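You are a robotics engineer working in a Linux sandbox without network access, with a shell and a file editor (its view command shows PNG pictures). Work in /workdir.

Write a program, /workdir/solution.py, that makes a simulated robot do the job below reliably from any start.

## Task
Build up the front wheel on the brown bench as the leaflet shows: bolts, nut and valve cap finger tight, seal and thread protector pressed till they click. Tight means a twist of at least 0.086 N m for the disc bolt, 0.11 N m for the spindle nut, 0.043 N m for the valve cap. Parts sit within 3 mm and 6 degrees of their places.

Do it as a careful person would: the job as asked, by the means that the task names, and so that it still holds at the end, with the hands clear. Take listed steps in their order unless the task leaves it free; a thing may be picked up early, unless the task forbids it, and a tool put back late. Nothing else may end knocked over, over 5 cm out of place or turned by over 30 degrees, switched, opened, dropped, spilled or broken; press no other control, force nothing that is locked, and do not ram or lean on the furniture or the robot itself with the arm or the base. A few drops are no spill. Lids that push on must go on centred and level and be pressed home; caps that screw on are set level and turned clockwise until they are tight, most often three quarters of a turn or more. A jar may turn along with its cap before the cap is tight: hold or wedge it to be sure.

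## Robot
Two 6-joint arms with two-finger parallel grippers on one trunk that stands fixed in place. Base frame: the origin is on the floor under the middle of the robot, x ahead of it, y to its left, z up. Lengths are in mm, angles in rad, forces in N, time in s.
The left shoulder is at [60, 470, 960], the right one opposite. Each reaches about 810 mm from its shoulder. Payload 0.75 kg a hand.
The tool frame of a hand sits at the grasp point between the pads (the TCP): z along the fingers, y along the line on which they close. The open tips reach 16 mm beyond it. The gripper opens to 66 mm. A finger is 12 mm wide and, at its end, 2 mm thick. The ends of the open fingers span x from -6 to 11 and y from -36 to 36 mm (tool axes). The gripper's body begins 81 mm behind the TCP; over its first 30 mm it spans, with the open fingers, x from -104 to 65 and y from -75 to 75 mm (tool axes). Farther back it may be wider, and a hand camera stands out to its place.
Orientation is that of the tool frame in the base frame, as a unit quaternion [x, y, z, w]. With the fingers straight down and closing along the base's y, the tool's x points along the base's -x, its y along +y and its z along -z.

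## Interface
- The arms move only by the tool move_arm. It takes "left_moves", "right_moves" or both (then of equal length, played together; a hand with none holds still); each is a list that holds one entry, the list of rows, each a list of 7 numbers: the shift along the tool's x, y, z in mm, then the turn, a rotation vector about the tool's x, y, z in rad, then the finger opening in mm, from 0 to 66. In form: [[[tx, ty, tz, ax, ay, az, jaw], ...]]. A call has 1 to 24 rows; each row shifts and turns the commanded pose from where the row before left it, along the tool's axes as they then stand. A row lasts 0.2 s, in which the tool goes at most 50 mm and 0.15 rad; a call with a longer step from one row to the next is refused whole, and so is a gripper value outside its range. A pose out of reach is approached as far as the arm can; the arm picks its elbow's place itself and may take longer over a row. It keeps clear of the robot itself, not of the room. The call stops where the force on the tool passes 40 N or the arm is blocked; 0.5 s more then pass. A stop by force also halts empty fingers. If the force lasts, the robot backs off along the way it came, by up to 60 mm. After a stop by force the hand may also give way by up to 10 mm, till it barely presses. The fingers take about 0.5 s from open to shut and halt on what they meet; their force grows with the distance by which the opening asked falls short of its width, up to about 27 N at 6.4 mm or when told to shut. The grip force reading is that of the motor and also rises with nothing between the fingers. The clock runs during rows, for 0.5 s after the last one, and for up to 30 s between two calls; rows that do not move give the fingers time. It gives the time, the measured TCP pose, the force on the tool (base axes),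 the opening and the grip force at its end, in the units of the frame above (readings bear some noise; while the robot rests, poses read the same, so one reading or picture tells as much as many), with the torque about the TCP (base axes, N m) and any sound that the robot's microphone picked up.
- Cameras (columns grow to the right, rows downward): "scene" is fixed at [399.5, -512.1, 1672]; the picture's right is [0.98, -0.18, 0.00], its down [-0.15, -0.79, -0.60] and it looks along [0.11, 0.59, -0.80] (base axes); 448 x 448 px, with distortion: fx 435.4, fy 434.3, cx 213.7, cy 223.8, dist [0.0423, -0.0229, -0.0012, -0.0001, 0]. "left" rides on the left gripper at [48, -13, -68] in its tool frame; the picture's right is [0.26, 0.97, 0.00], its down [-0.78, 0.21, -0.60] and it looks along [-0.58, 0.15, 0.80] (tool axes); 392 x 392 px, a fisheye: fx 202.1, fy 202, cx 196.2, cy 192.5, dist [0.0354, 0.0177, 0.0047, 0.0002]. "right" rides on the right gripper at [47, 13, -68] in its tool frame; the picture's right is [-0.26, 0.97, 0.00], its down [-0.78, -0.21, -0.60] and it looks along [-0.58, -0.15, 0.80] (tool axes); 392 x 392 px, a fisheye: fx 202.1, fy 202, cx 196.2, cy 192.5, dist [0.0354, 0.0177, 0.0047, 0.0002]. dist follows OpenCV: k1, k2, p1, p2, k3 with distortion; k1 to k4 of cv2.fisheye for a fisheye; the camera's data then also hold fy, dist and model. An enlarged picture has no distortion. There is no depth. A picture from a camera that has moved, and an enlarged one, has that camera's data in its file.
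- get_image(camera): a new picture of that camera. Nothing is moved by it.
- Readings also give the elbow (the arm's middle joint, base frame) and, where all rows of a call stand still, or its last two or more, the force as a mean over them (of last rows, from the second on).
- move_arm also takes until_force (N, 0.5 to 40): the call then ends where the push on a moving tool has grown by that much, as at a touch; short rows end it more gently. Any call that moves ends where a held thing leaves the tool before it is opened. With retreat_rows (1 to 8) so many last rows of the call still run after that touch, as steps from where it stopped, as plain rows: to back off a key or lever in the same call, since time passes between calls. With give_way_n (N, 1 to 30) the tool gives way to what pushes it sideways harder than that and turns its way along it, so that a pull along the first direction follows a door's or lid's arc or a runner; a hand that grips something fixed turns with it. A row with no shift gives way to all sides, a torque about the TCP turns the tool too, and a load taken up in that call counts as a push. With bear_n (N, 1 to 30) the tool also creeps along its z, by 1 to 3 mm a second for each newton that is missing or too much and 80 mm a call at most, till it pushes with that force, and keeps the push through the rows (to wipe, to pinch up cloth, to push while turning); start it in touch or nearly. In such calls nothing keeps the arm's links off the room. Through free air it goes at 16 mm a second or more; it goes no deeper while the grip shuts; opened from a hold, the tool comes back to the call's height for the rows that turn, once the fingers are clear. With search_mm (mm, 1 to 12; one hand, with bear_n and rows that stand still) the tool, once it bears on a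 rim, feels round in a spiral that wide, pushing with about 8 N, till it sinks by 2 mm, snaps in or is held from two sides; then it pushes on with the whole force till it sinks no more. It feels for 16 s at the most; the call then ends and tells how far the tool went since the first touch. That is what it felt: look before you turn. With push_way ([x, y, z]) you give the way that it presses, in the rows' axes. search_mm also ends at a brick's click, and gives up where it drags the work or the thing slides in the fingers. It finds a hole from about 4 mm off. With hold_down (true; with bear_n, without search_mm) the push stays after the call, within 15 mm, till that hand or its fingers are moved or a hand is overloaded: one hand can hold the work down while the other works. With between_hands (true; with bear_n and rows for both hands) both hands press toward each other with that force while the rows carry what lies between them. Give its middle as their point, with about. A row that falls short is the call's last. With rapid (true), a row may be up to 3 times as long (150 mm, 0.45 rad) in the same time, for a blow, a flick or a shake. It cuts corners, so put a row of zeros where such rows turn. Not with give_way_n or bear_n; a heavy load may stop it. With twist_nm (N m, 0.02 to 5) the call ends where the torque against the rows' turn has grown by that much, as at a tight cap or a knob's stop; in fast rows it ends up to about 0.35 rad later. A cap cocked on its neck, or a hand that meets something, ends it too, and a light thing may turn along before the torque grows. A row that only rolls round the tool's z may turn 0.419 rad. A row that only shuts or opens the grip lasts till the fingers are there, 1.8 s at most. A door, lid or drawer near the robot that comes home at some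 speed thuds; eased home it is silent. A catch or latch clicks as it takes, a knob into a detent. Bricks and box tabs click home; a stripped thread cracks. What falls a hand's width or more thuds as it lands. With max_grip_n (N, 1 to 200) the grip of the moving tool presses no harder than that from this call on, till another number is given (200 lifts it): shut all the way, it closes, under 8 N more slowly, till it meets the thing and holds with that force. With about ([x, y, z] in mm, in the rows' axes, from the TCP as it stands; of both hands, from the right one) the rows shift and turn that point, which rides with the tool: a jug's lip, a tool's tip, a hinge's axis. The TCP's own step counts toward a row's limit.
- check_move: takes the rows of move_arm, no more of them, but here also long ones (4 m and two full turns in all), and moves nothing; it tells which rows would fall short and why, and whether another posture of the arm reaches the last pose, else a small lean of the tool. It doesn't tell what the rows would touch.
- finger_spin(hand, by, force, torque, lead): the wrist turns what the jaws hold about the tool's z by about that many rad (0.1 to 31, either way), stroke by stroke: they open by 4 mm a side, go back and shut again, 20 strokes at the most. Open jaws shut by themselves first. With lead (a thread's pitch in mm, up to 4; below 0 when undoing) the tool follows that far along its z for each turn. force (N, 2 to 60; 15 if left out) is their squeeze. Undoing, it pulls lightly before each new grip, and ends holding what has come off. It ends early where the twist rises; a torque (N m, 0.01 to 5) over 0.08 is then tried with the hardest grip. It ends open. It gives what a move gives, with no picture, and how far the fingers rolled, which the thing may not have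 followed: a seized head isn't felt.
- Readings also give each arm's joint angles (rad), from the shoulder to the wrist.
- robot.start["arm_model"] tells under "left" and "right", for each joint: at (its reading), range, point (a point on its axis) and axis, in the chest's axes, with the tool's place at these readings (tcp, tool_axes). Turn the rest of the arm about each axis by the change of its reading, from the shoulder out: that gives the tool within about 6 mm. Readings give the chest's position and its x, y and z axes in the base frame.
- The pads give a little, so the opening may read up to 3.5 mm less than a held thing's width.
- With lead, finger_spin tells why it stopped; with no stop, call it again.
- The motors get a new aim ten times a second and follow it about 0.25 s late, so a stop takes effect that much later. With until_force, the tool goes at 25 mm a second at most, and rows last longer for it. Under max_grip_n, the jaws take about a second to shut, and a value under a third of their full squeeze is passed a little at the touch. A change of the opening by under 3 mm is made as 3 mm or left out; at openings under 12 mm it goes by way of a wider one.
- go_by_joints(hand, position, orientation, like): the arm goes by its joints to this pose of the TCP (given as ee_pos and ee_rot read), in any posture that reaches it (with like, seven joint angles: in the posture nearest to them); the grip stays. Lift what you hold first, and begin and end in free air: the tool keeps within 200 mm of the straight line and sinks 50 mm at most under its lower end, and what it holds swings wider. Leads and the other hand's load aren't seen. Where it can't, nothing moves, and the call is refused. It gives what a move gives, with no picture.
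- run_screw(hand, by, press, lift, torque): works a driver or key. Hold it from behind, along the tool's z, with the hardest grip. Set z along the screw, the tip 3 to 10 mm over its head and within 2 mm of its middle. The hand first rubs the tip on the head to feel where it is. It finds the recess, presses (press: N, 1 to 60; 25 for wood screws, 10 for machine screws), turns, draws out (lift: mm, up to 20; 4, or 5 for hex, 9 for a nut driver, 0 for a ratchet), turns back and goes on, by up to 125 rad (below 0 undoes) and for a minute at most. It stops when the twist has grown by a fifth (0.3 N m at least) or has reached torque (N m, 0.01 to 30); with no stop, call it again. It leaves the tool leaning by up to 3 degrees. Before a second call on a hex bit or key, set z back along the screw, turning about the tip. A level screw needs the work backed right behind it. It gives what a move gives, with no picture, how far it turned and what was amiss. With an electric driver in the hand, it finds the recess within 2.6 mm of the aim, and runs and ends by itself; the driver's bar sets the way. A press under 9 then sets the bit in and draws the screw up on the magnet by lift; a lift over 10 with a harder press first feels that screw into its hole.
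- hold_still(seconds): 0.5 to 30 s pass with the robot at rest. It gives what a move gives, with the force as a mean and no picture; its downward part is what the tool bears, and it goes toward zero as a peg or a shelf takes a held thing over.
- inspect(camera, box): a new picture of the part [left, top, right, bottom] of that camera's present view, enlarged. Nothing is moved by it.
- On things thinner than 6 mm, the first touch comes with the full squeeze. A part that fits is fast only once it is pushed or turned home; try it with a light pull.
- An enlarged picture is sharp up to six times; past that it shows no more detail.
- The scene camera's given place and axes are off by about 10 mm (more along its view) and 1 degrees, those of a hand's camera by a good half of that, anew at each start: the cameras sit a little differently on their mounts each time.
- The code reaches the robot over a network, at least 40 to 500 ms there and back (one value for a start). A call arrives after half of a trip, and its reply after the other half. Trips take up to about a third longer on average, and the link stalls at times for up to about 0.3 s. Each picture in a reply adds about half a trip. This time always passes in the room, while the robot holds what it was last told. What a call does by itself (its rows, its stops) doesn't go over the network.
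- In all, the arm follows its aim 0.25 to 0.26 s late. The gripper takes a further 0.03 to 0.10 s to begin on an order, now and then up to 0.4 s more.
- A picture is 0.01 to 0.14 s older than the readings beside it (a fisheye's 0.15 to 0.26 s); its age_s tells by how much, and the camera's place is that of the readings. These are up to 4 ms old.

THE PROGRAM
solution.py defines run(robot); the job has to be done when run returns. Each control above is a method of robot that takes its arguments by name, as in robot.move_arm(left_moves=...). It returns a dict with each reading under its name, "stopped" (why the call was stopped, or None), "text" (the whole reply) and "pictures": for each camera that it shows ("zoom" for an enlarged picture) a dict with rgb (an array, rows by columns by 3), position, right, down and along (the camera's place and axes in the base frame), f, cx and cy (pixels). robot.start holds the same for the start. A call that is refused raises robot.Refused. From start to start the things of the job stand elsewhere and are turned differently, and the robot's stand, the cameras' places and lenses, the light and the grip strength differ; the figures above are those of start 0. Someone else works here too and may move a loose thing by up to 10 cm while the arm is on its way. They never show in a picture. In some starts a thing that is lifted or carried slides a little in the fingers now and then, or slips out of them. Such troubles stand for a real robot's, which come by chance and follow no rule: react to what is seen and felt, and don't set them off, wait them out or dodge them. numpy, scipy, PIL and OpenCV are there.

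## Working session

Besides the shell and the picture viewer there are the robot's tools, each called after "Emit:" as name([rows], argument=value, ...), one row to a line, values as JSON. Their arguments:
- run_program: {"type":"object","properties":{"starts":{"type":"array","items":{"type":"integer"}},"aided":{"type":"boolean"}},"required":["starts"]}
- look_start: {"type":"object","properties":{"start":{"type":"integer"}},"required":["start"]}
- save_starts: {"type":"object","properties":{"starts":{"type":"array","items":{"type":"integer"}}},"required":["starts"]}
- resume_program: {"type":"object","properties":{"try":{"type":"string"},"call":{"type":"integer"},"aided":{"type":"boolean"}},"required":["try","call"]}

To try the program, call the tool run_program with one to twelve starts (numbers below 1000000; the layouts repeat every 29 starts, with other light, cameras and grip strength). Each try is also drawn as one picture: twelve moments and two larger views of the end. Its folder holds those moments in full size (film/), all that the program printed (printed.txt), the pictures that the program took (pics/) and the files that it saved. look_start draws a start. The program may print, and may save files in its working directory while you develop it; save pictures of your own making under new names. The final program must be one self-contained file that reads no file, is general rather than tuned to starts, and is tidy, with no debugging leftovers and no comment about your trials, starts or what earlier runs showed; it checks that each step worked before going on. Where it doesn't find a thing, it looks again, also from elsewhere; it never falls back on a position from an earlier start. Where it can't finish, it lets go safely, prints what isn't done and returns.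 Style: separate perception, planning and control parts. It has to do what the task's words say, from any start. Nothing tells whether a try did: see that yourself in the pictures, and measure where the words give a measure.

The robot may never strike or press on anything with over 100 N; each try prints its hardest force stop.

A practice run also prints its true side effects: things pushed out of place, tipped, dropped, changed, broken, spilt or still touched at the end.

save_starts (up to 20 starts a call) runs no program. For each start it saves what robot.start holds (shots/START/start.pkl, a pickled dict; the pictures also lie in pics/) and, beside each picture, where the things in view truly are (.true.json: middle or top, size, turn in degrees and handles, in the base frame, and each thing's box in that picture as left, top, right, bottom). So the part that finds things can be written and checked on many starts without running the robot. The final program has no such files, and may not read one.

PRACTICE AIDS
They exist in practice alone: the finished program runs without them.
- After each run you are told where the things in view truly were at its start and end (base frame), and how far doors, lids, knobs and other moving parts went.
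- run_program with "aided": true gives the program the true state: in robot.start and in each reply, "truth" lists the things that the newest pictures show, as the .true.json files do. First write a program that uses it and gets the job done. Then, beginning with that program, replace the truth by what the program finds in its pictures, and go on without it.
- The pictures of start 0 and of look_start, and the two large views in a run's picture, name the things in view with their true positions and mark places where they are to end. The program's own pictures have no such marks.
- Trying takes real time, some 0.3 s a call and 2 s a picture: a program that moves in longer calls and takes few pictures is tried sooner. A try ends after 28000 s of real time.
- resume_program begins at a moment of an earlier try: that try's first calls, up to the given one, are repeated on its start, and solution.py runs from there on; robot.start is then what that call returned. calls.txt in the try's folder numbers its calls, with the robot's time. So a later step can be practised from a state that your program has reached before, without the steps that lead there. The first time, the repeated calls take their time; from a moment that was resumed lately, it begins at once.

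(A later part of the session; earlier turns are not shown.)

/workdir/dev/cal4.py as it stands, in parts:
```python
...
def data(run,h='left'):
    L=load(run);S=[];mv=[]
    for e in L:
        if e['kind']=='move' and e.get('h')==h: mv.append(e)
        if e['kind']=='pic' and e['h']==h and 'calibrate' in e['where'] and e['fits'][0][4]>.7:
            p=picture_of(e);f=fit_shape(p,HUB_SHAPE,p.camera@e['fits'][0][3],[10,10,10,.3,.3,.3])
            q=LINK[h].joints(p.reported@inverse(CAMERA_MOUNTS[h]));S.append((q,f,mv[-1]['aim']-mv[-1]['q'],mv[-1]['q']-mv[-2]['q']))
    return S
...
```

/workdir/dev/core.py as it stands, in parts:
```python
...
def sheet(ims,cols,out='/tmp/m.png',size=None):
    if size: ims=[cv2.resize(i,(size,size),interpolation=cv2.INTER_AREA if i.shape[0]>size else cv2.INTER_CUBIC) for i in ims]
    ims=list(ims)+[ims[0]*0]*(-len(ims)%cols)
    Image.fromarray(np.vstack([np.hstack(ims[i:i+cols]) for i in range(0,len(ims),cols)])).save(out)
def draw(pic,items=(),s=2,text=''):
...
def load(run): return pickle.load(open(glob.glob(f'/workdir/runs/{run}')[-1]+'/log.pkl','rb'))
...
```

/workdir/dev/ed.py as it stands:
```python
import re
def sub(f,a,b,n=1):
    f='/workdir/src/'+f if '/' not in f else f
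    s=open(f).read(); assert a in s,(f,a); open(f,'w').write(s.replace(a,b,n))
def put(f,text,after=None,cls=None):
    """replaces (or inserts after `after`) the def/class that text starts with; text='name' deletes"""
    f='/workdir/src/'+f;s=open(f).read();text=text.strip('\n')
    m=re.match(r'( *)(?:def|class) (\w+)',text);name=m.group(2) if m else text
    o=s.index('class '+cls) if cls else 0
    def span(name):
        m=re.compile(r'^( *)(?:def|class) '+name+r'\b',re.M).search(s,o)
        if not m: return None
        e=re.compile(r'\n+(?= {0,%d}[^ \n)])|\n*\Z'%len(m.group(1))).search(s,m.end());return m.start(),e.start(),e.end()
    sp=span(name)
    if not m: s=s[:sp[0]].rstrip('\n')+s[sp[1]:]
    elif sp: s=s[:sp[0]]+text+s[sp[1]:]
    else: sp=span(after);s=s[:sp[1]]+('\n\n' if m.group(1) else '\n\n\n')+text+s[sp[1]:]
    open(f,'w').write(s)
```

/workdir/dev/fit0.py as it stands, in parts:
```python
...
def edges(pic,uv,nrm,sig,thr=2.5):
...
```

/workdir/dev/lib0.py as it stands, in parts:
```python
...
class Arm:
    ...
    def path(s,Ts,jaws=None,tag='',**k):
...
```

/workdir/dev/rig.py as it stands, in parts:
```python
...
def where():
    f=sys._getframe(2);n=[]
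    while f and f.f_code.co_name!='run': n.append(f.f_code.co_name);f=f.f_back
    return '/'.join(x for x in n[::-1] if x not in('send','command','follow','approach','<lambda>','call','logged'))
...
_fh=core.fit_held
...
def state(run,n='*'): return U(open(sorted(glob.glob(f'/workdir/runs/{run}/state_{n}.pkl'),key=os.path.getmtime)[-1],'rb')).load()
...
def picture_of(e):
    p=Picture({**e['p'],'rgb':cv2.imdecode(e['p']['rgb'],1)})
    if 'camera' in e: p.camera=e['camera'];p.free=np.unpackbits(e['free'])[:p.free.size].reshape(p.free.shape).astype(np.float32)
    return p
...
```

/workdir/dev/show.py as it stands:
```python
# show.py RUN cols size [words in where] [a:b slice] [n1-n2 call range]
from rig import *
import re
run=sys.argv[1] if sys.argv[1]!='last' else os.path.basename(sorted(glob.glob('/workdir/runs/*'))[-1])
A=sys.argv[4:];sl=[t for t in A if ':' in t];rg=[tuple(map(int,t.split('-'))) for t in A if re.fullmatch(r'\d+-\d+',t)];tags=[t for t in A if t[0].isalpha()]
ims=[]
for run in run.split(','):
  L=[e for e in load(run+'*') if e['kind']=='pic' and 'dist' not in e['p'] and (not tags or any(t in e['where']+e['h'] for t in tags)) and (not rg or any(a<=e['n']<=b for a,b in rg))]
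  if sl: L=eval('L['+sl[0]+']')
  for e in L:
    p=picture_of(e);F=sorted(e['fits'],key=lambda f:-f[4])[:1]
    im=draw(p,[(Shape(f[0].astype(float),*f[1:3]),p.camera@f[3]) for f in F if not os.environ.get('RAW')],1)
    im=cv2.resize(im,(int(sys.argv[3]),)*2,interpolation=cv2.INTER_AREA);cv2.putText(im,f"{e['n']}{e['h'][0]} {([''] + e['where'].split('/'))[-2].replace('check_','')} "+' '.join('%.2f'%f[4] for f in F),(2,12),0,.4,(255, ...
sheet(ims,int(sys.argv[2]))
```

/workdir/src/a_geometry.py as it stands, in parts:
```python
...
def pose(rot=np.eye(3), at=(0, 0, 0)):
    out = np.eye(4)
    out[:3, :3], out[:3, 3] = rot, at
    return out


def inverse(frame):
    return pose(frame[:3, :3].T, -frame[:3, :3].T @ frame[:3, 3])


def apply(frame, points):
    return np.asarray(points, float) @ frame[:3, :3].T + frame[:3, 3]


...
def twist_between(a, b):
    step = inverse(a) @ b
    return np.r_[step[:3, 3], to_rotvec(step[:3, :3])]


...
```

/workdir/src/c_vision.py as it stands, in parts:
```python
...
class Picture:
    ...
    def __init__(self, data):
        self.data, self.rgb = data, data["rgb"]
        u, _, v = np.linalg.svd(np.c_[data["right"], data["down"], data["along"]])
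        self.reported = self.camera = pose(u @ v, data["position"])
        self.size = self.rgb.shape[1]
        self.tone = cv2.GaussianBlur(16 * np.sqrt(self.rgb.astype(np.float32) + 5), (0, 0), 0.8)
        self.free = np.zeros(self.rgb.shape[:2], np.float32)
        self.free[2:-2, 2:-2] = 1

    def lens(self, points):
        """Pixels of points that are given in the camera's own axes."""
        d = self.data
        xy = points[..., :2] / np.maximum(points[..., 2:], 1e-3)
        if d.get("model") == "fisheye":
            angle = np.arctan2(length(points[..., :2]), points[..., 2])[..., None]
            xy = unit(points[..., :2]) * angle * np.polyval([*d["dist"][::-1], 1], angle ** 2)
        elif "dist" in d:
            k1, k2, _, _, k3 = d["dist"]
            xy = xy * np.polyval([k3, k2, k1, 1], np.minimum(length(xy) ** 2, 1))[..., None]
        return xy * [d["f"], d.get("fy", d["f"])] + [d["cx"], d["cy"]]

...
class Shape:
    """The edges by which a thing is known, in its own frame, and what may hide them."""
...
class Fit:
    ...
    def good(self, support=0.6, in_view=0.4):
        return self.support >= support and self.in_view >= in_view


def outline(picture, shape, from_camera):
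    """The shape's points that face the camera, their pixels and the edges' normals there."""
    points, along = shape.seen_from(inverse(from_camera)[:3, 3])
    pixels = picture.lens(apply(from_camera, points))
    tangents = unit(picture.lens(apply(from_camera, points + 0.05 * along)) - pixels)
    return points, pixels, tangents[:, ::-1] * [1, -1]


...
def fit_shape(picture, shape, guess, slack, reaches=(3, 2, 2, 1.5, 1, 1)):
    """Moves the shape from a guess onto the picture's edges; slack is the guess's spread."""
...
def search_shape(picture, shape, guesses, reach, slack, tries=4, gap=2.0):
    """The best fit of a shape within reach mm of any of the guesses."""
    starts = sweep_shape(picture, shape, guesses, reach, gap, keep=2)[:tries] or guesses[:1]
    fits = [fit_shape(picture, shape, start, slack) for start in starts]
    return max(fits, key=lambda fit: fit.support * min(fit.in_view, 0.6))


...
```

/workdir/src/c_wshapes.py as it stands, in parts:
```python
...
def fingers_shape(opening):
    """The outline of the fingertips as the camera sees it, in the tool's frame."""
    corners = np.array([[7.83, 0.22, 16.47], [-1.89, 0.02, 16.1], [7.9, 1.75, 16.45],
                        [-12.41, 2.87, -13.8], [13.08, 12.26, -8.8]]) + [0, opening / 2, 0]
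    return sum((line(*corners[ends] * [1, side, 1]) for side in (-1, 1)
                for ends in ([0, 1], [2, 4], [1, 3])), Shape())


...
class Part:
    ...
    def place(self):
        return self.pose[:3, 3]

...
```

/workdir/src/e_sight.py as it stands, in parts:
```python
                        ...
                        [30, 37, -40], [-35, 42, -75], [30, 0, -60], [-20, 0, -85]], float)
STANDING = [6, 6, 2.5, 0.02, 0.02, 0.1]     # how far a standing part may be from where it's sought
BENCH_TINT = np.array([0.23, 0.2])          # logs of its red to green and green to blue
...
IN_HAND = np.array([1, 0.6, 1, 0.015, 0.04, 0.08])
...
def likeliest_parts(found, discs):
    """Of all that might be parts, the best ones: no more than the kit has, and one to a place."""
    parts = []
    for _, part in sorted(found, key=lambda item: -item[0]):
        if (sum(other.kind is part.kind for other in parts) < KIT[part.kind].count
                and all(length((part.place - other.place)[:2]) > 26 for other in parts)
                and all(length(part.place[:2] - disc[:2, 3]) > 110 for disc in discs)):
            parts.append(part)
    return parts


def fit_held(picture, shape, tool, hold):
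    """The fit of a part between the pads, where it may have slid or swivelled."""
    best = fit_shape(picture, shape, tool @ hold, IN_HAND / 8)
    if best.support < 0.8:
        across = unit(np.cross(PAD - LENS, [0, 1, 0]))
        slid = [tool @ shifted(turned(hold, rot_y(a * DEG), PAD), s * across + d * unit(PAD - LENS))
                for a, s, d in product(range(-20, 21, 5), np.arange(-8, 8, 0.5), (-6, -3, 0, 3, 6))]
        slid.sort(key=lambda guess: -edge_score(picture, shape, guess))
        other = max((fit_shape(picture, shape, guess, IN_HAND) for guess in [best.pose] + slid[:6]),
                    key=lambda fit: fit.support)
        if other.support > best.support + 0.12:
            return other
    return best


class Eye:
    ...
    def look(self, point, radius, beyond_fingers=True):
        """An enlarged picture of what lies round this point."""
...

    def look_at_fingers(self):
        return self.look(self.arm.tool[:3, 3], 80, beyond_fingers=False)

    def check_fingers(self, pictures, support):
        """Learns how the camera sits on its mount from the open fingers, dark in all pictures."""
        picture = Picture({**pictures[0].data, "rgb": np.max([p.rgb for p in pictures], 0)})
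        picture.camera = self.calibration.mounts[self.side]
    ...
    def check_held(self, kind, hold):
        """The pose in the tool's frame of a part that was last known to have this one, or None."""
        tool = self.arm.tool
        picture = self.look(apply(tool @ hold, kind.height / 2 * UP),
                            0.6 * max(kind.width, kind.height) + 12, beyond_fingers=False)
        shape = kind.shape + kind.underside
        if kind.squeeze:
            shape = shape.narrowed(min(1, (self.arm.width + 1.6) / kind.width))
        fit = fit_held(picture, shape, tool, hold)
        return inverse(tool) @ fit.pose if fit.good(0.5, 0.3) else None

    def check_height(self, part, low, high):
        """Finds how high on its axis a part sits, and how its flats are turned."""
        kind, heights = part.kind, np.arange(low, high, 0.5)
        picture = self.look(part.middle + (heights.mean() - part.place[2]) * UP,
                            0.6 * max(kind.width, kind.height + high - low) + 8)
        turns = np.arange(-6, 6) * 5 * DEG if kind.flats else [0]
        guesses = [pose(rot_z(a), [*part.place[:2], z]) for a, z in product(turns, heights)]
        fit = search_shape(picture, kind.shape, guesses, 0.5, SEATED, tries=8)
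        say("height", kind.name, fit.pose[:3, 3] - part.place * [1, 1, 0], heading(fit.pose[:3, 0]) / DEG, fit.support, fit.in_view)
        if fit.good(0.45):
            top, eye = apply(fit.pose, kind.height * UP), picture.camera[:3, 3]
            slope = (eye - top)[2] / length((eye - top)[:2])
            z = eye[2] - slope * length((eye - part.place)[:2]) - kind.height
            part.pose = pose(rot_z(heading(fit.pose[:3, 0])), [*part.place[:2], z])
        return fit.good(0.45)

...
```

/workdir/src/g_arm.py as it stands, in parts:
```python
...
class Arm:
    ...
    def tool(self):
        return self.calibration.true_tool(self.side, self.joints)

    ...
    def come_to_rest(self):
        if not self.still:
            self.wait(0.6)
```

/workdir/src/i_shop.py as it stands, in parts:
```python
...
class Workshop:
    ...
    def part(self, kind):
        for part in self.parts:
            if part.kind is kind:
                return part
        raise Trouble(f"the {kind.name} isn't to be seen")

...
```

View /tmp/m.png

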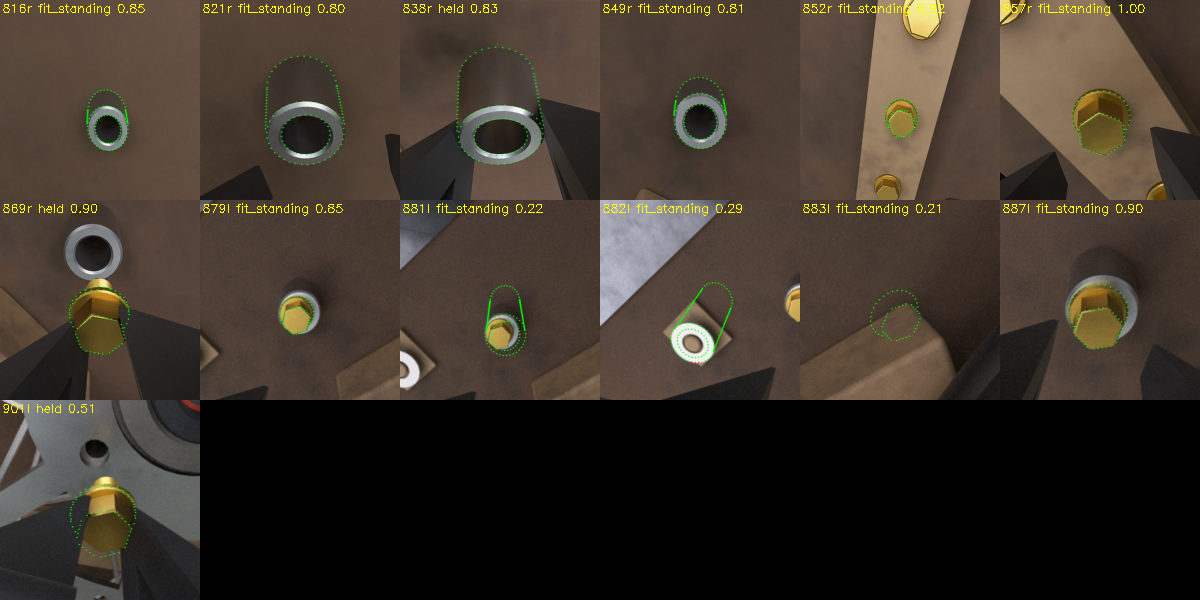

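```bash
cd /workdir/dev && python3 - <<'EOF'
from ed import *
sub('c_vision.py','''        self.free[2:-2, 2:-2] = 1
''','''        self.free[2:-2, 2:-2] = 1
        self.screens = []
''')
put('c_vision.py','''
    def unscreened(self, points):
        """Which points, in the camera's axes, lie behind none of the screens (convex bodies)."""
        shown = np.ones(len(points), bool)
        for faces in self.screens:
            rates = points @ faces[:, :3].T + 1e-9
            crossings = -faces[:, 3] / rates
            shown &= (np.where(rates < 0, crossings, 0).max(1)
                      > np.where(rates > 0, crossings, 1).min(1).clip(max=0.98))
        return shown
''',after='hide',cls='Picture')
sub('c_vision.py','''    pixels = picture.lens(apply(from_camera, points))
    tangents''','''    shown = picture.unscreened(apply(from_camera, points))
    points, along = points[shown], along[shown]
    pixels = picture.lens(apply(from_camera, points))
    tangents''')
sub('e_sight.py','STANDING =','''FINGER_FACES = np.array([[0, 0, 1, -16.3], [0, -1, -0.095, 1.85], [0, 1, 0.41, -8.4],
                         [-1, 0, 0.35, -7.6], [1, 0, 0.3, -12.8]])
STANDING =''')
put('e_sight.py','''
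    def look_between_fingers(self, point, radius):
        picture = self.look(point, radius, beyond_fingers=False)
        for side in (-1, 1):
            finger = pose(np.diag([1, side, 1]), [0, -self.arm.width / 2, 0])
            picture.screens.append(FINGER_FACES @ finger @ self.calibration.mounts[self.side])
        return picture
''',after='look',cls='Eye')
sub('e_sight.py','''        picture = self.look(apply(tool @ hold, kind.height / 2 * UP),
                            0.6 * max(kind.width, kind.height) + 12, beyond_fingers=False)''','''        picture = self.look_between_fingers(apply(tool @ hold, kind.height / 2 * UP),
                                            0.6 * max(kind.width, kind.height) + 12)''')
sub('e_sight.py','''        picture = self.look(part.middle + (heights.mean() - part.place[2]) * UP,
                            0.6 * max(kind.width, kind.height + high - low) + 8)''','''        picture = self.look_between_fingers(part.middle + (heights.mean() - part.place[2]) * UP,
                                            0.6 * max(kind.width, kind.height + high - low) + 8)''')
sub('/workdir/dev/rig.py',"    return p\ndef kind_of","""    if 'between_fingers' in e['where'] or 'check_held' in e['where']: p.screens=[FINGER_FACES@pose(np.diag([1,s,1]),[0,-e['w']/2,0])@inverse(e['tool'])@e['camera'] for s in(-1,1)]
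    return p
def kind_of""")
EOF
cat > held2.py <<'EOF'
from rig import *
ims=[]
for run in [os.path.basename(r) for a in sys.argv[1:] for r in sorted(glob.glob(f'/workdir/runs/{a}*'))]:
  for e in load(run):
    if e['kind']=='pic' and 'hold' in e and 'see_hold/check_held' in e['where']:
        f=e['fits'][0];sh=Shape(f[0].astype(float),*f[1:3]);p=picture_of(e);T=e['tool']
        a=fit_shape(p,sh,T@e['hold'],IN_HAND/8);b=core._fh(p,sh,T,e['hold']) if hasattr(core,'_fh') else fit_held(p,sh,T,e['hold'])
        print(run,e['n'],'%.2f %.2f %.2f'%(f[4],a.support,b.support),twist_between(T@e['hold'],b.pose)/[1,1,1,DEG,DEG,DEG]);ims.append(draw(p,[(sh,b.pose)],1,str(e['n'])))
sheet(ims[-12:],4,size=300)
EOF
python3 held2.py 053_start0 053_start6 055
```

```text
053_start0 281 0.81 0.65 0.81 [-0.19  0.22  0.66  0.68 -0.16 -0.  ]
053_start0 322 0.67 0.49 0.67 [ 0.34 -0.07  0.19 -0.68 -0.9  -0.  ]
053_start0 346 0.63 0.63 0.63 [ 0.04  0.03  0.24 -0.06  0.19 -0.  ]
053_start0 349 0.70 0.56 0.69 [-5.82 -0.2   5.71 -0.83 10.32  0.2 ]
053_start0 361 0.65 0.46 0.67 [-0.92  0.44 -3.3   0.54  0.32 -0.  ]
053_start0 390 0.86 0.55 0.87 [-2.54 -0.29  1.43  0.14  2.24 -0.01]
053_start0 422 0.97 0.37 0.96 [ 0.25  0.85  0.64  0.3  -0.03  0.  ]
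053_start0 434 0.98 0.57 0.98 [ 0.37  0.18  0.96  0.   -2.12  0.  ]
053_start0 442 0.73 0.22 0.75 [-5.05  0.   -1.65 -0.63 19.25 -0.  ]
053_start0 497 0.77 0.49 0.78 [ 1.03 -0.77 -1.91  0.32 -1.87  1.36]
053_start0 528 0.66 0.32 0.67 [-0.02 -0.31  7.47 -2.44 11.02  0.28]
053_start0 537 0.75 0.75 0.75 [-0.   -0.    0.15 -0.01 -0.17 -0.  ]
053_start6 273 0.85 0.39 0.85 [-2.18  0.35  1.46  0.75  0.1  -0.  ]
053_start6 304 0.60 0.15 0.62 [-1.08  2.14  0.17  0.44 -0.01 -0.  ]
053_start6 320 0.72 0.21 0.72 [-2.09  1.    0.65  0.08  4.69 -0.01]
053_start6 351 0.89 0.41 0.90 [-0.44 -0.71  0.94  0.12 -0.2   0.  ]
053_start6 437 0.90 0.45 0.90 [-0.97 -0.69  0.64  0.04 -0.01  0.  ]
053_start6 465 0.96 0.18 0.84 [-2.3   1.39  1.44 -0.39  1.69  0.  ]
053_start6 479 0.90 0.89 0.89 [ 0.18  0.09  0.39 -0.01 -0.48 -0.  ]
053_start6 499 0.79 0.29 0.78 [ 2.85  0.02 -0.17  0.61 -0.51  0.  ]
053_start6 583 0.90 0.63 0.93 [ 1.05 -0.59 -1.48 -0.07 -2.39  0.96]
053_start6 622 0.50 0.32 0.50 [-2.1   0.46  1.22 -0.85  0.84 -2.02]
053_start6 631 0.60 0.45 0.60 [ 0.38  0.75 -0.44 -0.51 -0.72  0.  ]
055_start6 838 0.83 0.42 0.83 [-0.   -0.7   0.25 -0.21 -2.57  0.  ]
055_start6 869 0.90 0.57 0.98 [ 0.55 -0.82 -0.74 -0.4   1.68 -1.72]
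055_start6 901 0.51 0.29 0.57 [-1.32  0.4   4.8  -0.02 -4.39  0.21]
```

View /tmp/m.png

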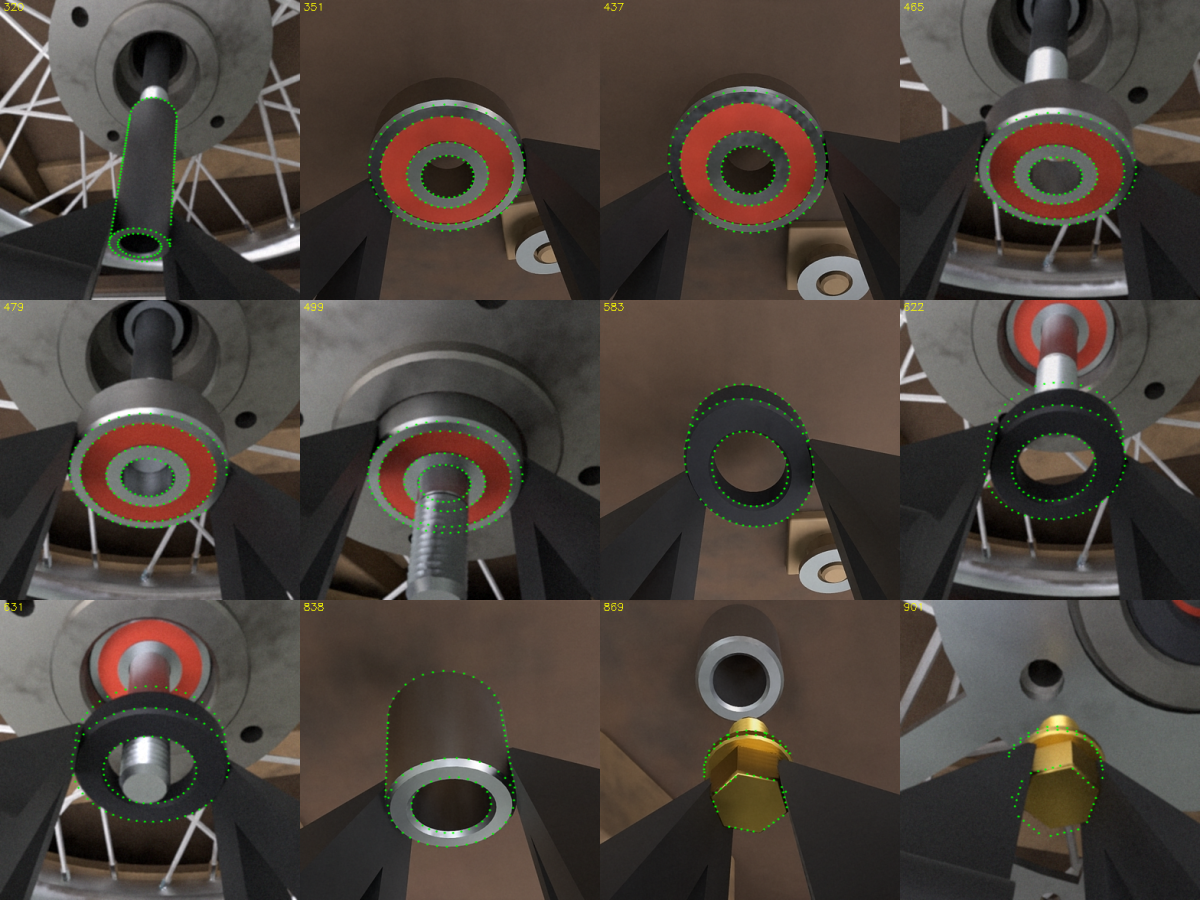

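```bash
cd /workdir/dev && cat > fing3.py <<'EOF'
from rig import *
for run in sys.argv[1:]:
  out={'left':[],'right':[]}
  for e in load(run):
    if e['kind']=='pic' and 'tool' in e and ('check_held' in e['where'] or 'take/see' in e['where'] or 'glance/look' in e['where']):
        p=picture_of({**e,'where':''});p.free[2:-2,2:-2]=1;T=e['tool'];r=[]
        sh=fingers_shape(e['w'])
        for s in(-1,1):
            f=search_shape(p,Shape(sh.edges[sh.edges[:,1]*s>0]),[T],3,[1,2,.01,1e-3,1e-3,1e-3])
            if f.good(.7,.6): r.append(twist_between(T,f.pose)[:2])
        if len(r)==2: out[e['h']].append('%d w%.0f %.1f %.1f|'%(e['n'],e['w'],r[0][1],r[1][1]))
  for h in out: print(run,h,' '.join(out[h]))
EOF
python3 fing3.py 053_start0 053_start6 055_start6 053_start11 053_start15; python3 show.py 053_start6 2 450 check_fingers
```

```text
053_start0 left 524 w31 0.2 -0.0| 527 w31 0.9 -0.1|
053_start0 right 264 w31 0.6 -0.0| 281 w18 0.1 -0.4| 373 w49 0.1 -0.4| 390 w36 0.0 -0.7| 475 w49 0.1 -0.7| 490 w31 0.3 -0.2| 496 w31 0.2 -0.4| 497 w31 0.2 -0.4|
053_start6 left 294 w31 1.9 1.1| 304 w18 1.5 1.2| 320 w18 1.8 1.2| 465 w35 1.8 0.9| 479 w35 0.4 1.0| 499 w35 1.7 1.0| 594 w49 1.6 0.5| 600 w49 1.6 0.5| 618 w30 0.2 0.6| 621 w30 1.5 0.7| 622 w30 1.5 0.7| 630 w35 1.9 1.0| 631 w35 0.5 1.0| 641 w35 1.7 0.9|
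053_start6 right 260 w31 -0.2 -0.9| 273 w18 -0.3 -0.6| 332 w49 -0.1 -0.6| 351 w36 -0.7 -0.8| 419 w49 0.0 -0.5| 437 w35 -0.3 -0.7| 554 w49 -0.3 -0.6| 575 w29 -0.1 -0.7| 582 w29 -0.2 -0.6| 583 w29 -0.2 -0.6|
055_start6 left 880 w24 1.8 1.4|
055_start6 right 817 w34 -0.6 -0.9| 838 w19 -0.4 -0.6| 869 w11 -0.2 -0.5|
053_start11 left 
053_start11 right 273 w31 -0.4 -0.9| 293 w18 -0.6 -1.1| 348 w49 -0.3 -0.9| 418 w49 -0.3 -0.7|
053_start15 left 309 w18 0.6 0.3| 323 w17 0.4 3.2|
053_start15 right 261 w31 0.3 -0.2| 277 w17 -0.1 -0.3|
```

View /tmp/m.png

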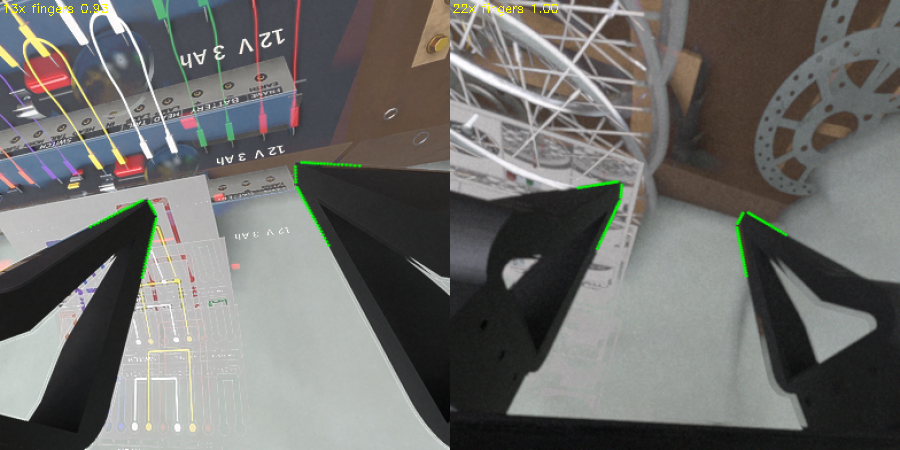

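```bash
cd /workdir/dev && python3 - <<'EOF'
from rig import *
for run in ('053_start6','053_start0','053_start11'):
  L=load(run);seen={'left':0,'right':0}
  for e in L:
    if e['kind']=='pic' and 'dist' in e['p']: print(run,e['h'],{k:e['p'][k] for k in('f','cx','cy')})
  for a,b in zip(L,L[1:]):
    if a['kind']==b['kind']=='pic' and 'tool' in a and 'tool' in b and a['h']==b['h'] and max(a['p']['f'],b['p']['f'])/min(a['p']['f'],b['p']['f'])>1.6 and seen[a['h']]<4:
        if a['p']['f']>b['p']['f']: a,b=b,a
        A,B=picture_of(a),picture_of(b);s=B.data['f']/A.data['f']
        M=np.array([[s,0,B.data['cx']-s*A.data['cx']],[0,s,B.data['cy']-s*A.data['cy']]])
        g=lambda im:cv2.cvtColor(im,cv2.COLOR_RGB2GRAY).astype(np.float32)
        W=cv2.warpAffine(g(A.rgb),M,B.rgb.shape[:2],flags=cv2.INTER_CUBIC);m=cv2.warpAffine(np.ones(A.rgb.shape[:2],np.uint8),M,B.rgb.shape[:2])
        try: c,T=cv2.findTransformECC(cv2.GaussianBlur(g(B.rgb),(0,0),s*.7),W,np.eye(2,3,dtype=np.float32),cv2.MOTION_TRANSLATION,(3,200,1e-6),cv2.erode(m,np.ones((9,9))),9)
        except cv2.error: continue
        seen[a['h']]+=1;print('  ',a['h'],a['n'],'f %.0f %.0f'%(A.data['f'],B.data['f']),'c',np.array([A.data['cx'],A.data['cy'],B.data['cx'],B.data['cy']]).round(),'shift',T[:,2],'per(s-1)',T[:,2]/(s-1),'%.3f'%c)
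EOF
```

```text
053_start6 left {'f': 202.1, 'cx': 196.2, 'cy': 192.5}
053_start6 right {'f': 202.1, 'cx': 196.2, 'cy': 192.5}
   left 25 f 251 616 c [202. 360. 196. 622.] shift [-0.53 -0.36] per(s-1) [-0.37 -0.25] 0.989
   left 100 f 369 947 c [200. 383. 520. 609.] shift [-0.33 -0.3 ] per(s-1) [-0.21 -0.19] 0.991
   left 105 f 367 977 c [194. 377. 111. 657.] shift [-0.42 -0.58] per(s-1) [-0.25 -0.35] 0.981
   left 109 f 368 1112 c [196. 376. 355. 477.] shift [-0.35 -0.89] per(s-1) [-0.18 -0.44] 0.986
   right 179 f 309 933 c [208. 384.  75. 704.] shift [-0.43 -0.55] per(s-1) [-0.21 -0.27] 0.992
   right 188 f 324 991 c [205. 389.  37. 639.] shift [-0.87 -0.44] per(s-1) [-0.42 -0.21] 0.980
   right 194 f 382 832 c [346. 495. 477. 626.] shift [-0.33 -0.3 ] per(s-1) [-0.28 -0.25] 0.978
   right 202 f 314 819 c [202. 391.  43. 768.] shift [-0.48 -0.45] per(s-1) [-0.3  -0.28] 0.993
053_start0 left {'f': 202.1, 'cx': 196.2, 'cy': 192.5}
053_start0 right {'f': 202.1, 'cx': 196.2, 'cy': 192.5}
   left 25 f 236 1073 c [201. 350. 312. 458.] shift [-0.9  -1.17] per(s-1) [-0.25 -0.33] 0.942
   left 89 f 459 1148 c [223. 497. 230. 440.] shift [-0.5  -0.12] per(s-1) [-0.33 -0.08] 0.993
   left 111 f 325 923 c [186. 373. 210. 721.] shift [-0.21 -0.71] per(s-1) [-0.11 -0.39] 0.992
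   left 121 f 327 1095 c [193. 374. 387. 454.] shift [-0.48 -0.67] per(s-1) [-0.21 -0.29] 0.992
   right 169 f 345 556 c [203. 375.  74. 482.] shift [-0.21 -0.02] per(s-1) [-0.34 -0.03] 0.998
   right 170 f 556 1146 c [ 74. 482. 296. 378.] shift [-0.09 -0.64] per(s-1) [-0.08 -0.6 ] 0.998
   right 177 f 357 609 c [199. 358. 242. 430.] shift [-0.4 -0.2] per(s-1) [-0.56 -0.28] 0.989
   right 178 f 609 1152 c [242. 430. 249. 429.] shift [-0.26 -0.13] per(s-1) [-0.29 -0.15] 0.993
053_start11 left {'f': 202.1, 'cx': 196.2, 'cy': 192.5}
053_start11 right {'f': 202.1, 'cx': 196.2, 'cy': 192.5}
   left 28 f 240 798 c [202. 355. 357. 562.] shift [-0.86 -0.71] per(s-1) [-0.37 -0.31] 0.976
   left 95 f 385 833 c [  33.  494. -103.  618.] shift [-0.37 -0.5 ] per(s-1) [-0.32 -0.43] 0.978
   left 104 f 338 712 c [195. 377.  31. 375.] shift [-0.09 -0.18] per(s-1) [-0.08 -0.16] 0.988
   left 106 f 641 1142 c [208. 438. 245. 439.] shift [-0.63 -0.33] per(s-1) [-0.81 -0.42] 0.992
   right 186 f 314 773 c [191. 382. 124. 672.] shift [-0.35 -0.32] per(s-1) [-0.24 -0.22] 0.989
   right 194 f 318 881 c [196. 385. 359. 726.] shift [-0.81 -0.53] per(s-1) [-0.46 -0.3 ] 0.984
   right 205 f 373 909 c [269. 503. 320. 721.] shift [-0.37 -0.27] per(s-1) [-0.26 -0.19] 0.993
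   right 213 f 521 887 c [ -16.  706. -162.  639.] shift [ 1.4  -2.65] per(s-1) [ 2.   -3.78] 0.954
```

```bash
cd /workdir/dev && python3 - <<'EOF'
from rig import *
sh=state('053_start6');M=sh.calibration.mounts['left'];print(twist_between(CAMERA_MOUNTS['left'],M)/[1,1,1,DEG,DEG,DEG]);ims=[]
for e in load('053_start6')+load('055_start6'):
    if e['kind']=='pic' and e['h']=='left' and 'tool' in e and ('look_at_fingers' in e['where'] or e['n'] in (594,880,901)):
        p=picture_of({**e,'where':''});p.free[2:-2,2:-2]=1;p.camera=M;S=fingers_shape(e['w'])
        f=fit_shape(p,S,np.eye(4),[1,2,.01,1e-3,1e-3,1e-3]);print(e['n'],e['w'],f.support,f.pose[:3,3],e['p']['f'],e['p']['cx'],e['p']['cy'],twist_between(M,inverse(e['tool'])@e['camera'])/[1,1,1,DEG,DEG,DEG])
        ims.append(draw(p,[(S,np.eye(4))],2,str(e['n'])))
sheet(ims[:6],3,size=400)
EOF
```

```text
[ -1.84   0.52 -11.07   0.13   0.43   0.26]
16 65.9 0.9333333333333333 [2.68 1.57 0.  ] 175.6 200.9 201.4 [ 1.86 -0.48 10.79 -0.04 -0.43 -0.17]
19 65.9 0.9444444444444444 [2.67 1.63 0.  ] 172.3 197.1 205.0 [ 1.48 -0.75 10.76 -0.11 -0.44 -0.09]
22 65.9 1.0 [ 2.68  1.61 -0.  ] 174.5 197.1 205.0 [ 1.72 -0.4  10.92 -0.03 -0.51 -0.11]
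594 48.9 0.9076923076923077 [2.77 1.72 0.  ] 301.6 170.7 392.5 [ 0.03 -0.1  -0.19  0.09 -0.13  0.02]
880 24.0 0.9491525423728814 [2.81 1.57 0.  ] 384.8 186.8 407.9 [ 0.3  -0.12 -0.06  0.1  -0.09  0.16]
901 10.8 0.2361111111111111 [-0.18  0.04 -0.  ] 805.2 178.9 352.8 [ 0.03 -0.24 -0.16  0.04  0.05  0.12]
```

View /tmp/m.png

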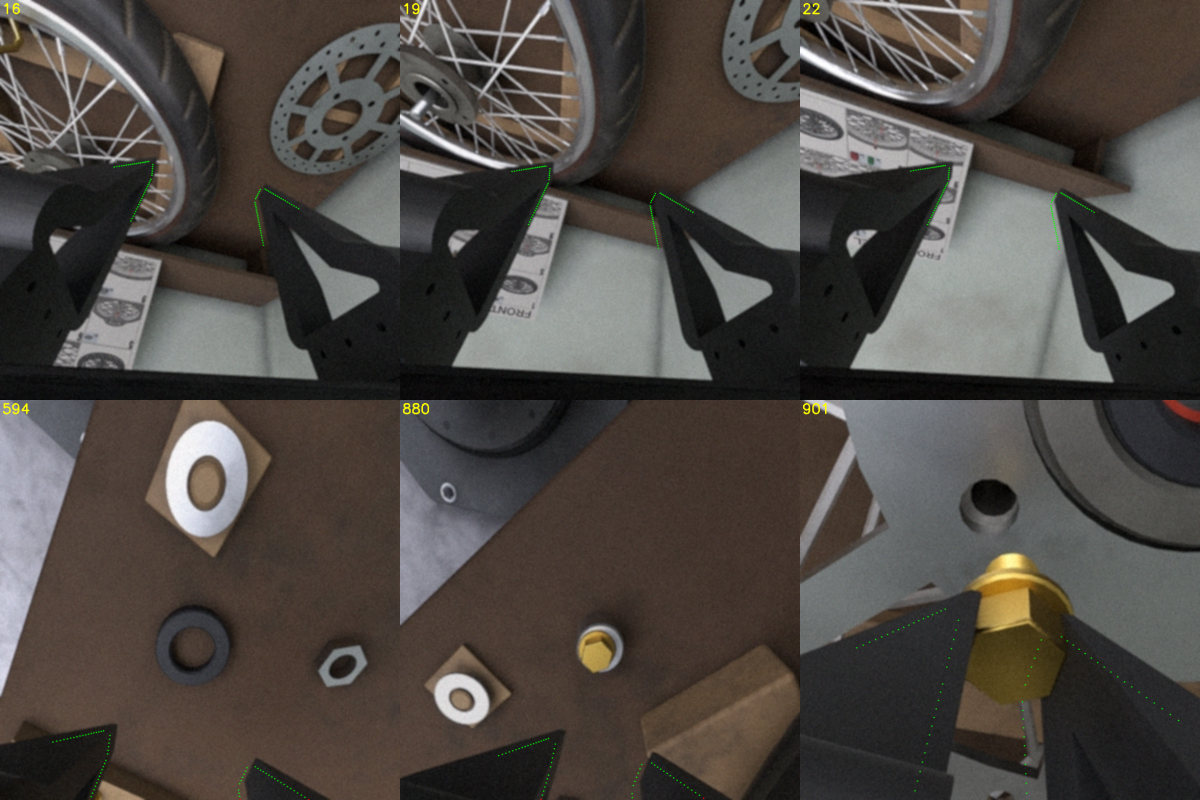

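```bash
cd /workdir/dev && python3 - <<'EOF'
from ed import *
put('e_sight.py','''
    def look_at_fingers(self):
        """A picture that is cut out alike every time."""
        self.arm.come_to_rest()
        return self.look(self.arm.tool[:3, 3], 80, beyond_fingers=False)
''',cls='Eye')
sub('c_vision.py','''        self.size = self.rgb.shape[1]
''','''        self.size, self.centre = self.rgb.shape[1], np.array([data["cx"], data["cy"]]) - 0.5
''')
sub('c_vision.py','''d.get("fy", d["f"])] + [d["cx"], d["cy"]]''','''d.get("fy", d["f"])] + self.centre''')
sub('c_vision.py','''        d = self.data
        ray = self.camera[:3, :3] @ [pixel[0] - d["cx"], pixel[1] - d["cy"], d["f"]]''','''        ray = self.camera[:3, :3] @ [*(pixel - self.centre), self.data["f"]]''')
sub('e_sight.py','best = fit_shape(picture, shape, tool @ hold, IN_HAND / 8)','best = fit_shape(picture, shape, tool @ hold, IN_HAND / 4, (5, 3, 2, 2, 1.5, 1, 1))')
sub('e_sight.py','if other.support > best.support + 0.12:','if other.support > max(best.support + 0.12, 0.6):')
EOF
```

```text
(no output)
```

Emit:
run_program(starts=[0,6,11,15], aided=true)

```text
start 0: the program ran to its end; ended at 819 s after 575 calls; force stops 0; side effects: fw seal is still touched; picture: runs/056_start0/film.png
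truly, at the start (base frame, mm): long distance tube middle [605.0, -216.0, 770.0], turned 5.0 degrees; ball bearing middle [557.0, -161.0, 746.0], turned -123.0 degrees; brake disc middle [609.0, 601.0, 758.0], turned -96.0 degrees; short collar middle [415.0, -240.0, 751.0], turned -30.0 degrees; spindle washer middle [407.0, -109.0, 755.0], turned -89.0 degrees; dust seal middle [467.0, -157.0, 744.0], turned 0.0 degrees; disc bolt middle [477.0, -286.0, 758.0], turned -83.0 degrees; disc bolt middle [516.0, -282.0, 758.0], turned -83.0 degrees; disc bolt middle [556.0, -277.0, 758.0], turned -83.0 degrees; disc bolt middle [596.0, -273.0, 758.0], turned -83.0 degrees; spindle nut middle [413.0, -48.0, 745.0], turned -99.0 degrees; thread protector middle [409.0, 464.0, 748.0], turned -111.0 degrees; valve cap middle [412.0, -11.0, 748.0], turned -55.0 degrees; washer peg middle [407.0, -109.0, 749.0], turned -89.0 degrees; bolt block middle [536.0, -280.0, 750.0], turned -83.0 degrees; red lead middle [479.0, -450.0, 743.0]
truly, at the end (base frame, mm): ball bearing middle [705.0, 180.0, 856.0], turned 149.0 degrees; brake disc middle [609.0, 601.0, 758.0], turned -96.0 degrees; short collar middle [415.0, -240.0, 751.0], turned -30.0 degrees; spindle washer middle [407.0, -109.0, 755.0], turned -89.0 degrees; dust seal middle [404.0, 91.0, 938.0], turned -53.0 degrees; disc bolt middle [477.0, -286.0, 758.0], turned -83.0 degrees; disc bolt middle [516.0, -282.0, 758.0], turned -83.0 degrees; disc bolt middle [556.0, -277.0, 758.0], turned -83.0 degrees; disc bolt middle [596.0, -273.0, 758.0], turned -83.0 degrees; spindle nut middle [413.0, -48.0, 745.0], turned -99.0 degrees; thread protector middle [409.0, 464.0, 748.0], turned -111.0 degrees; valve cap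 middle [412.0, -11.0, 748.0], turned -55.0 degrees; washer peg middle [407.0, -109.0, 749.0], turned -89.0 degrees; red lead middle [479.0, -450.0, 743.0]; green lead middle [479.0, -549.0, 743.0]; bench wheel middle [705.0, 180.0, 826.0], turned -90.0 degrees
bearings@88 survey@254 tube@336 bearing@442 [506 715s] TROUBLE seal the dust seal isn't in the fingers
[572 812s] TROUBLE seal the dust seal isn't in the fingers
[575 819s] follow:115 < travel:140 < glance_ahead:74 < set_down:179 < recover:142 < stages:105 < run:10 Trouble("the left arm can't take a pose that the step needs")

start 6: the program ran to its end; ended at 3065 s after 2005 calls; force stops 0; side effects: none; picture: runs/056_start6/film.png
truly, at the start (base frame, mm): long distance tube middle [470.0, -223.0, 770.0], turned 148.0 degrees; ball bearing middle [420.0, -159.0, 746.0], turned 71.0 degrees; brake disc middle [352.0, 667.0, 758.0], turned -84.0 degrees; short collar middle [620.0, -208.0, 751.0], turned -56.0 degrees; spindle washer middle [260.0, -59.0, 755.0], turned -85.0 degrees; dust seal middle [405.0, -87.0, 744.0], turned 180.0 degrees; disc bolt middle [255.0, -227.0, 758.0], turned -88.0 degrees; disc bolt middle [295.0, -226.0, 758.0], turned -88.0 degrees; disc bolt middle [335.0, -225.0, 758.0], turned -88.0 degrees; disc bolt middle [375.0, -224.0, 758.0], turned -88.0 degrees; spindle nut middle [355.0, -68.0, 745.0], turned -102.0 degrees; thread protector middle [273.0, 350.0, 748.0], turned -121.0 degrees; valve cap middle [265.0, 175.0, 748.0], turned -121.0 degrees; bolt block middle [315.0, -225.0, 750.0], turned -88.0 degrees; washer peg middle [260.0, -59.0, 749.0], turned -85.0 degrees; red plug middle [426.0, -378.0, 746.0], turned -90.0 degrees
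truly, at the end (base frame, mm): ball bearing middle [555.0, 230.0, 856.0], turned 164.0 degrees; brake disc middle [555.0, 229.0, 867.0], turned 180.0 degrees; short collar middle [555.0, 230.0, 873.0], turned 28.0 degrees; spindle washer middle [556.0, 230.0, 885.0], turned -54.0 degrees; dust seal middle [555.0, 230.0, 866.0], turned -69.0 degrees; disc bolt middle [583.0, 258.0, 866.0], turned 98.0 degrees; disc bolt middle [527.0, 258.0, 866.0], turned -93.0 degrees; disc bolt middle [583.0, 202.0, 866.0], turned 39.0 degrees; disc bolt middle [527.0, 202.0, 866.0], turned -82.0 degrees; spindle nut middle [555.0, 230.0, 899.0], turned -176.0 degrees; thread protector middle [273.0, 350.0, 748.0], turned -121.0 degrees; valve cap middle [265.0, 175.0, 748.0], turned -121.0 degrees; bench wheel middle [555.0, 230.0, 826.0], turned -90.0 degrees; leaflet middle [794.0, 230.0, 1033.0], turned -90.0 degrees; green plug middle [426.0, -476.0, 746.0], turned -90.0 degrees; green lead middle [329.0, -499.0, 743.0]
bearings@86 survey@248 tube@320 bearing@467 [491 715s] TROUBLE seal the dust seal isn't in the fingers
seal@630 brought@664 disc@797 set0@924 bolt0@1196 set1@1299 bolt1@1442 set2@1528 bolt2@1669 set3@1739 bolt3@1867 collar@1905 washer@1943 setnut@2004 [2005 3065s] see_height:128 < screw:158 < <lambda>:8 < stages:101 < run:10 Trouble("the spindle nut isn't to be seen in its place")

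start 11: the program ran to its end; ended at 733 s after 589 calls; force stops 3, the hardest at 40 N; side effects: none; picture: runs/056_start11/film.png
truly, at the start (base frame, mm): long distance tube middle [635.0, -215.0, 770.0], turned 125.0 degrees; ball bearing middle [292.0, -279.0, 746.0], turned 17.0 degrees; brake disc middle [521.0, 628.0, 758.0], turned -65.0 degrees; short collar middle [297.0, -214.0, 751.0], turned -90.0 degrees; spindle washer middle [411.0, -122.0, 755.0], turned -90.0 degrees; dust seal middle [353.0, -149.0, 744.0], turned -101.0 degrees; disc bolt middle [355.0, -269.0, 758.0], turned -92.0 degrees; disc bolt middle [395.0, -271.0, 758.0], turned -92.0 degrees; disc bolt middle [435.0, -272.0, 758.0], turned -92.0 degrees; disc bolt middle [475.0, -274.0, 758.0], turned -92.0 degrees; spindle nut middle [328.0, -27.0, 745.0], turned -109.0 degrees; thread protector middle [335.0, 341.0, 748.0], turned -82.0 degrees; valve cap middle [309.0, 24.0, 748.0], turned -85.0 degrees; bolt block middle [415.0, -271.0, 750.0], turned -92.0 degrees; washer peg middle [411.0, -122.0, 749.0], turned -90.0 degrees; red lead middle [379.0, -450.0, 743.0]
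truly, at the end (base frame, mm): ball bearing middle [605.0, 180.0, 856.0], turned 54.0 degrees; brake disc middle [610.0, 165.0, 870.0], turned 0.0 degrees; short collar middle [297.0, -214.0, 751.0], turned -90.0 degrees; spindle washer middle [411.0, -122.0, 755.0], turned -90.0 degrees; dust seal middle [605.0, 180.0, 866.0], turned -47.0 degrees; disc bolt middle [355.0, -269.0, 758.0], turned -92.0 degrees; disc bolt middle [395.0, -271.0, 758.0], turned -92.0 degrees; disc bolt middle [435.0, -272.0, 758.0], turned -92.0 degrees; disc bolt middle [475.0, -274.0, 758.0], turned -92.0 degrees; spindle nut middle [328.0, -27.0, 745.0], turned -109.0 degrees; thread protector middle [335.0, 341.0, 748.0], turned -82.0 degrees; valve cap middle [309.0, 24.0, 748.0], turned -85.0 degrees; bench wheel middle [605.0, 180.0, 826.0], turned -90.0 degrees; red lead middle [379.0, -450.0, 743.0]; leaflet middle [844.0, 180.0, 1033.0], turned -90.0 degrees; green lead middle [379.0, -549.0, 743.0]
bearings@88 survey@270 tube@355 bearing@463 seal@553 brought@586 [589 732s] see:228 < seat:271 < stages:101 < run:10 Trouble("the brake disc isn't where it should be")

start 15: the program ran to its end; ended at 453 s after 398 calls; force stops 0; side effects: fw bearing is still touched; picture: runs/056_start15/film.png
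truly, at the start (base frame, mm): long distance tube middle [386.0, -248.0, 770.0], turned 176.0 degrees; ball bearing middle [677.0, -89.0, 746.0], turned -81.0 degrees; brake disc middle [555.0, 645.0, 758.0], turned -93.0 degrees; short collar middle [647.0, -213.0, 751.0], turned -44.0 degrees; spindle washer middle [359.0, -21.0, 755.0], turned -105.0 degrees; dust seal middle [387.0, -166.0, 744.0], turned -64.0 degrees; disc bolt middle [462.0, -173.0, 758.0], turned -88.0 degrees; disc bolt middle [502.0, -171.0, 758.0], turned -88.0 degrees; disc bolt middle [542.0, -169.0, 758.0], turned -88.0 degrees; disc bolt middle [582.0, -168.0, 758.0], turned -88.0 degrees; spindle nut middle [491.0, -65.0, 745.0], turned -98.0 degrees; thread protector middle [369.0, 528.0, 748.0], turned -84.0 degrees; valve cap middle [352.0, 125.0, 748.0], turned -54.0 degrees; washer peg middle [359.0, -21.0, 749.0], turned -105.0 degrees; bolt block middle [522.0, -170.0, 750.0], turned -88.0 degrees; red lead middle [429.0, -400.0, 743.0]
truly, at the end (base frame, mm): long distance tube middle [655.0, 230.0, 820.0], turned -130.0 degrees; ball bearing middle [358.0, 61.0, 759.0], turned -112.0 degrees; brake disc middle [555.0, 645.0, 758.0], turned -93.0 degrees; short collar middle [647.0, -213.0, 751.0], turned -44.0 degrees; spindle washer middle [359.0, -21.0, 755.0], turned -105.0 degrees; dust seal middle [387.0, -166.0, 744.0], turned -64.0 degrees; disc bolt middle [462.0, -173.0, 758.0], turned -88.0 degrees; disc bolt middle [502.0, -171.0, 758.0], turned -88.0 degrees; disc bolt middle [542.0, -169.0, 758.0], turned -88.0 degrees; disc bolt middle [582.0, -168.0, 758.0], turned -88.0 degrees; spindle nut middle [491.0, -65.0, 745.0], turned -98.0 degrees; thread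 protector middle [369.0, 528.0, 748.0], turned -84.0 degrees; valve cap middle [352.0, 125.0, 748.0], turned -54.0 degrees; washer peg middle [359.0, -21.0, 749.0], turned -105.0 degrees; bolt block middle [522.0, -170.0, 750.0], turned -88.0 degrees; bench wheel middle [655.0, 230.0, 826.0], turned -90.0 degrees
bearings@85 survey@258 tube@365 [398 452s] put:135 < set_down:181 < ferry:170 < fetch:157 < fetch:22 < bring:18 < fit_bearing:97 < stages:101 < run:10 Trouble('something is in the way of the ball bearing')
```

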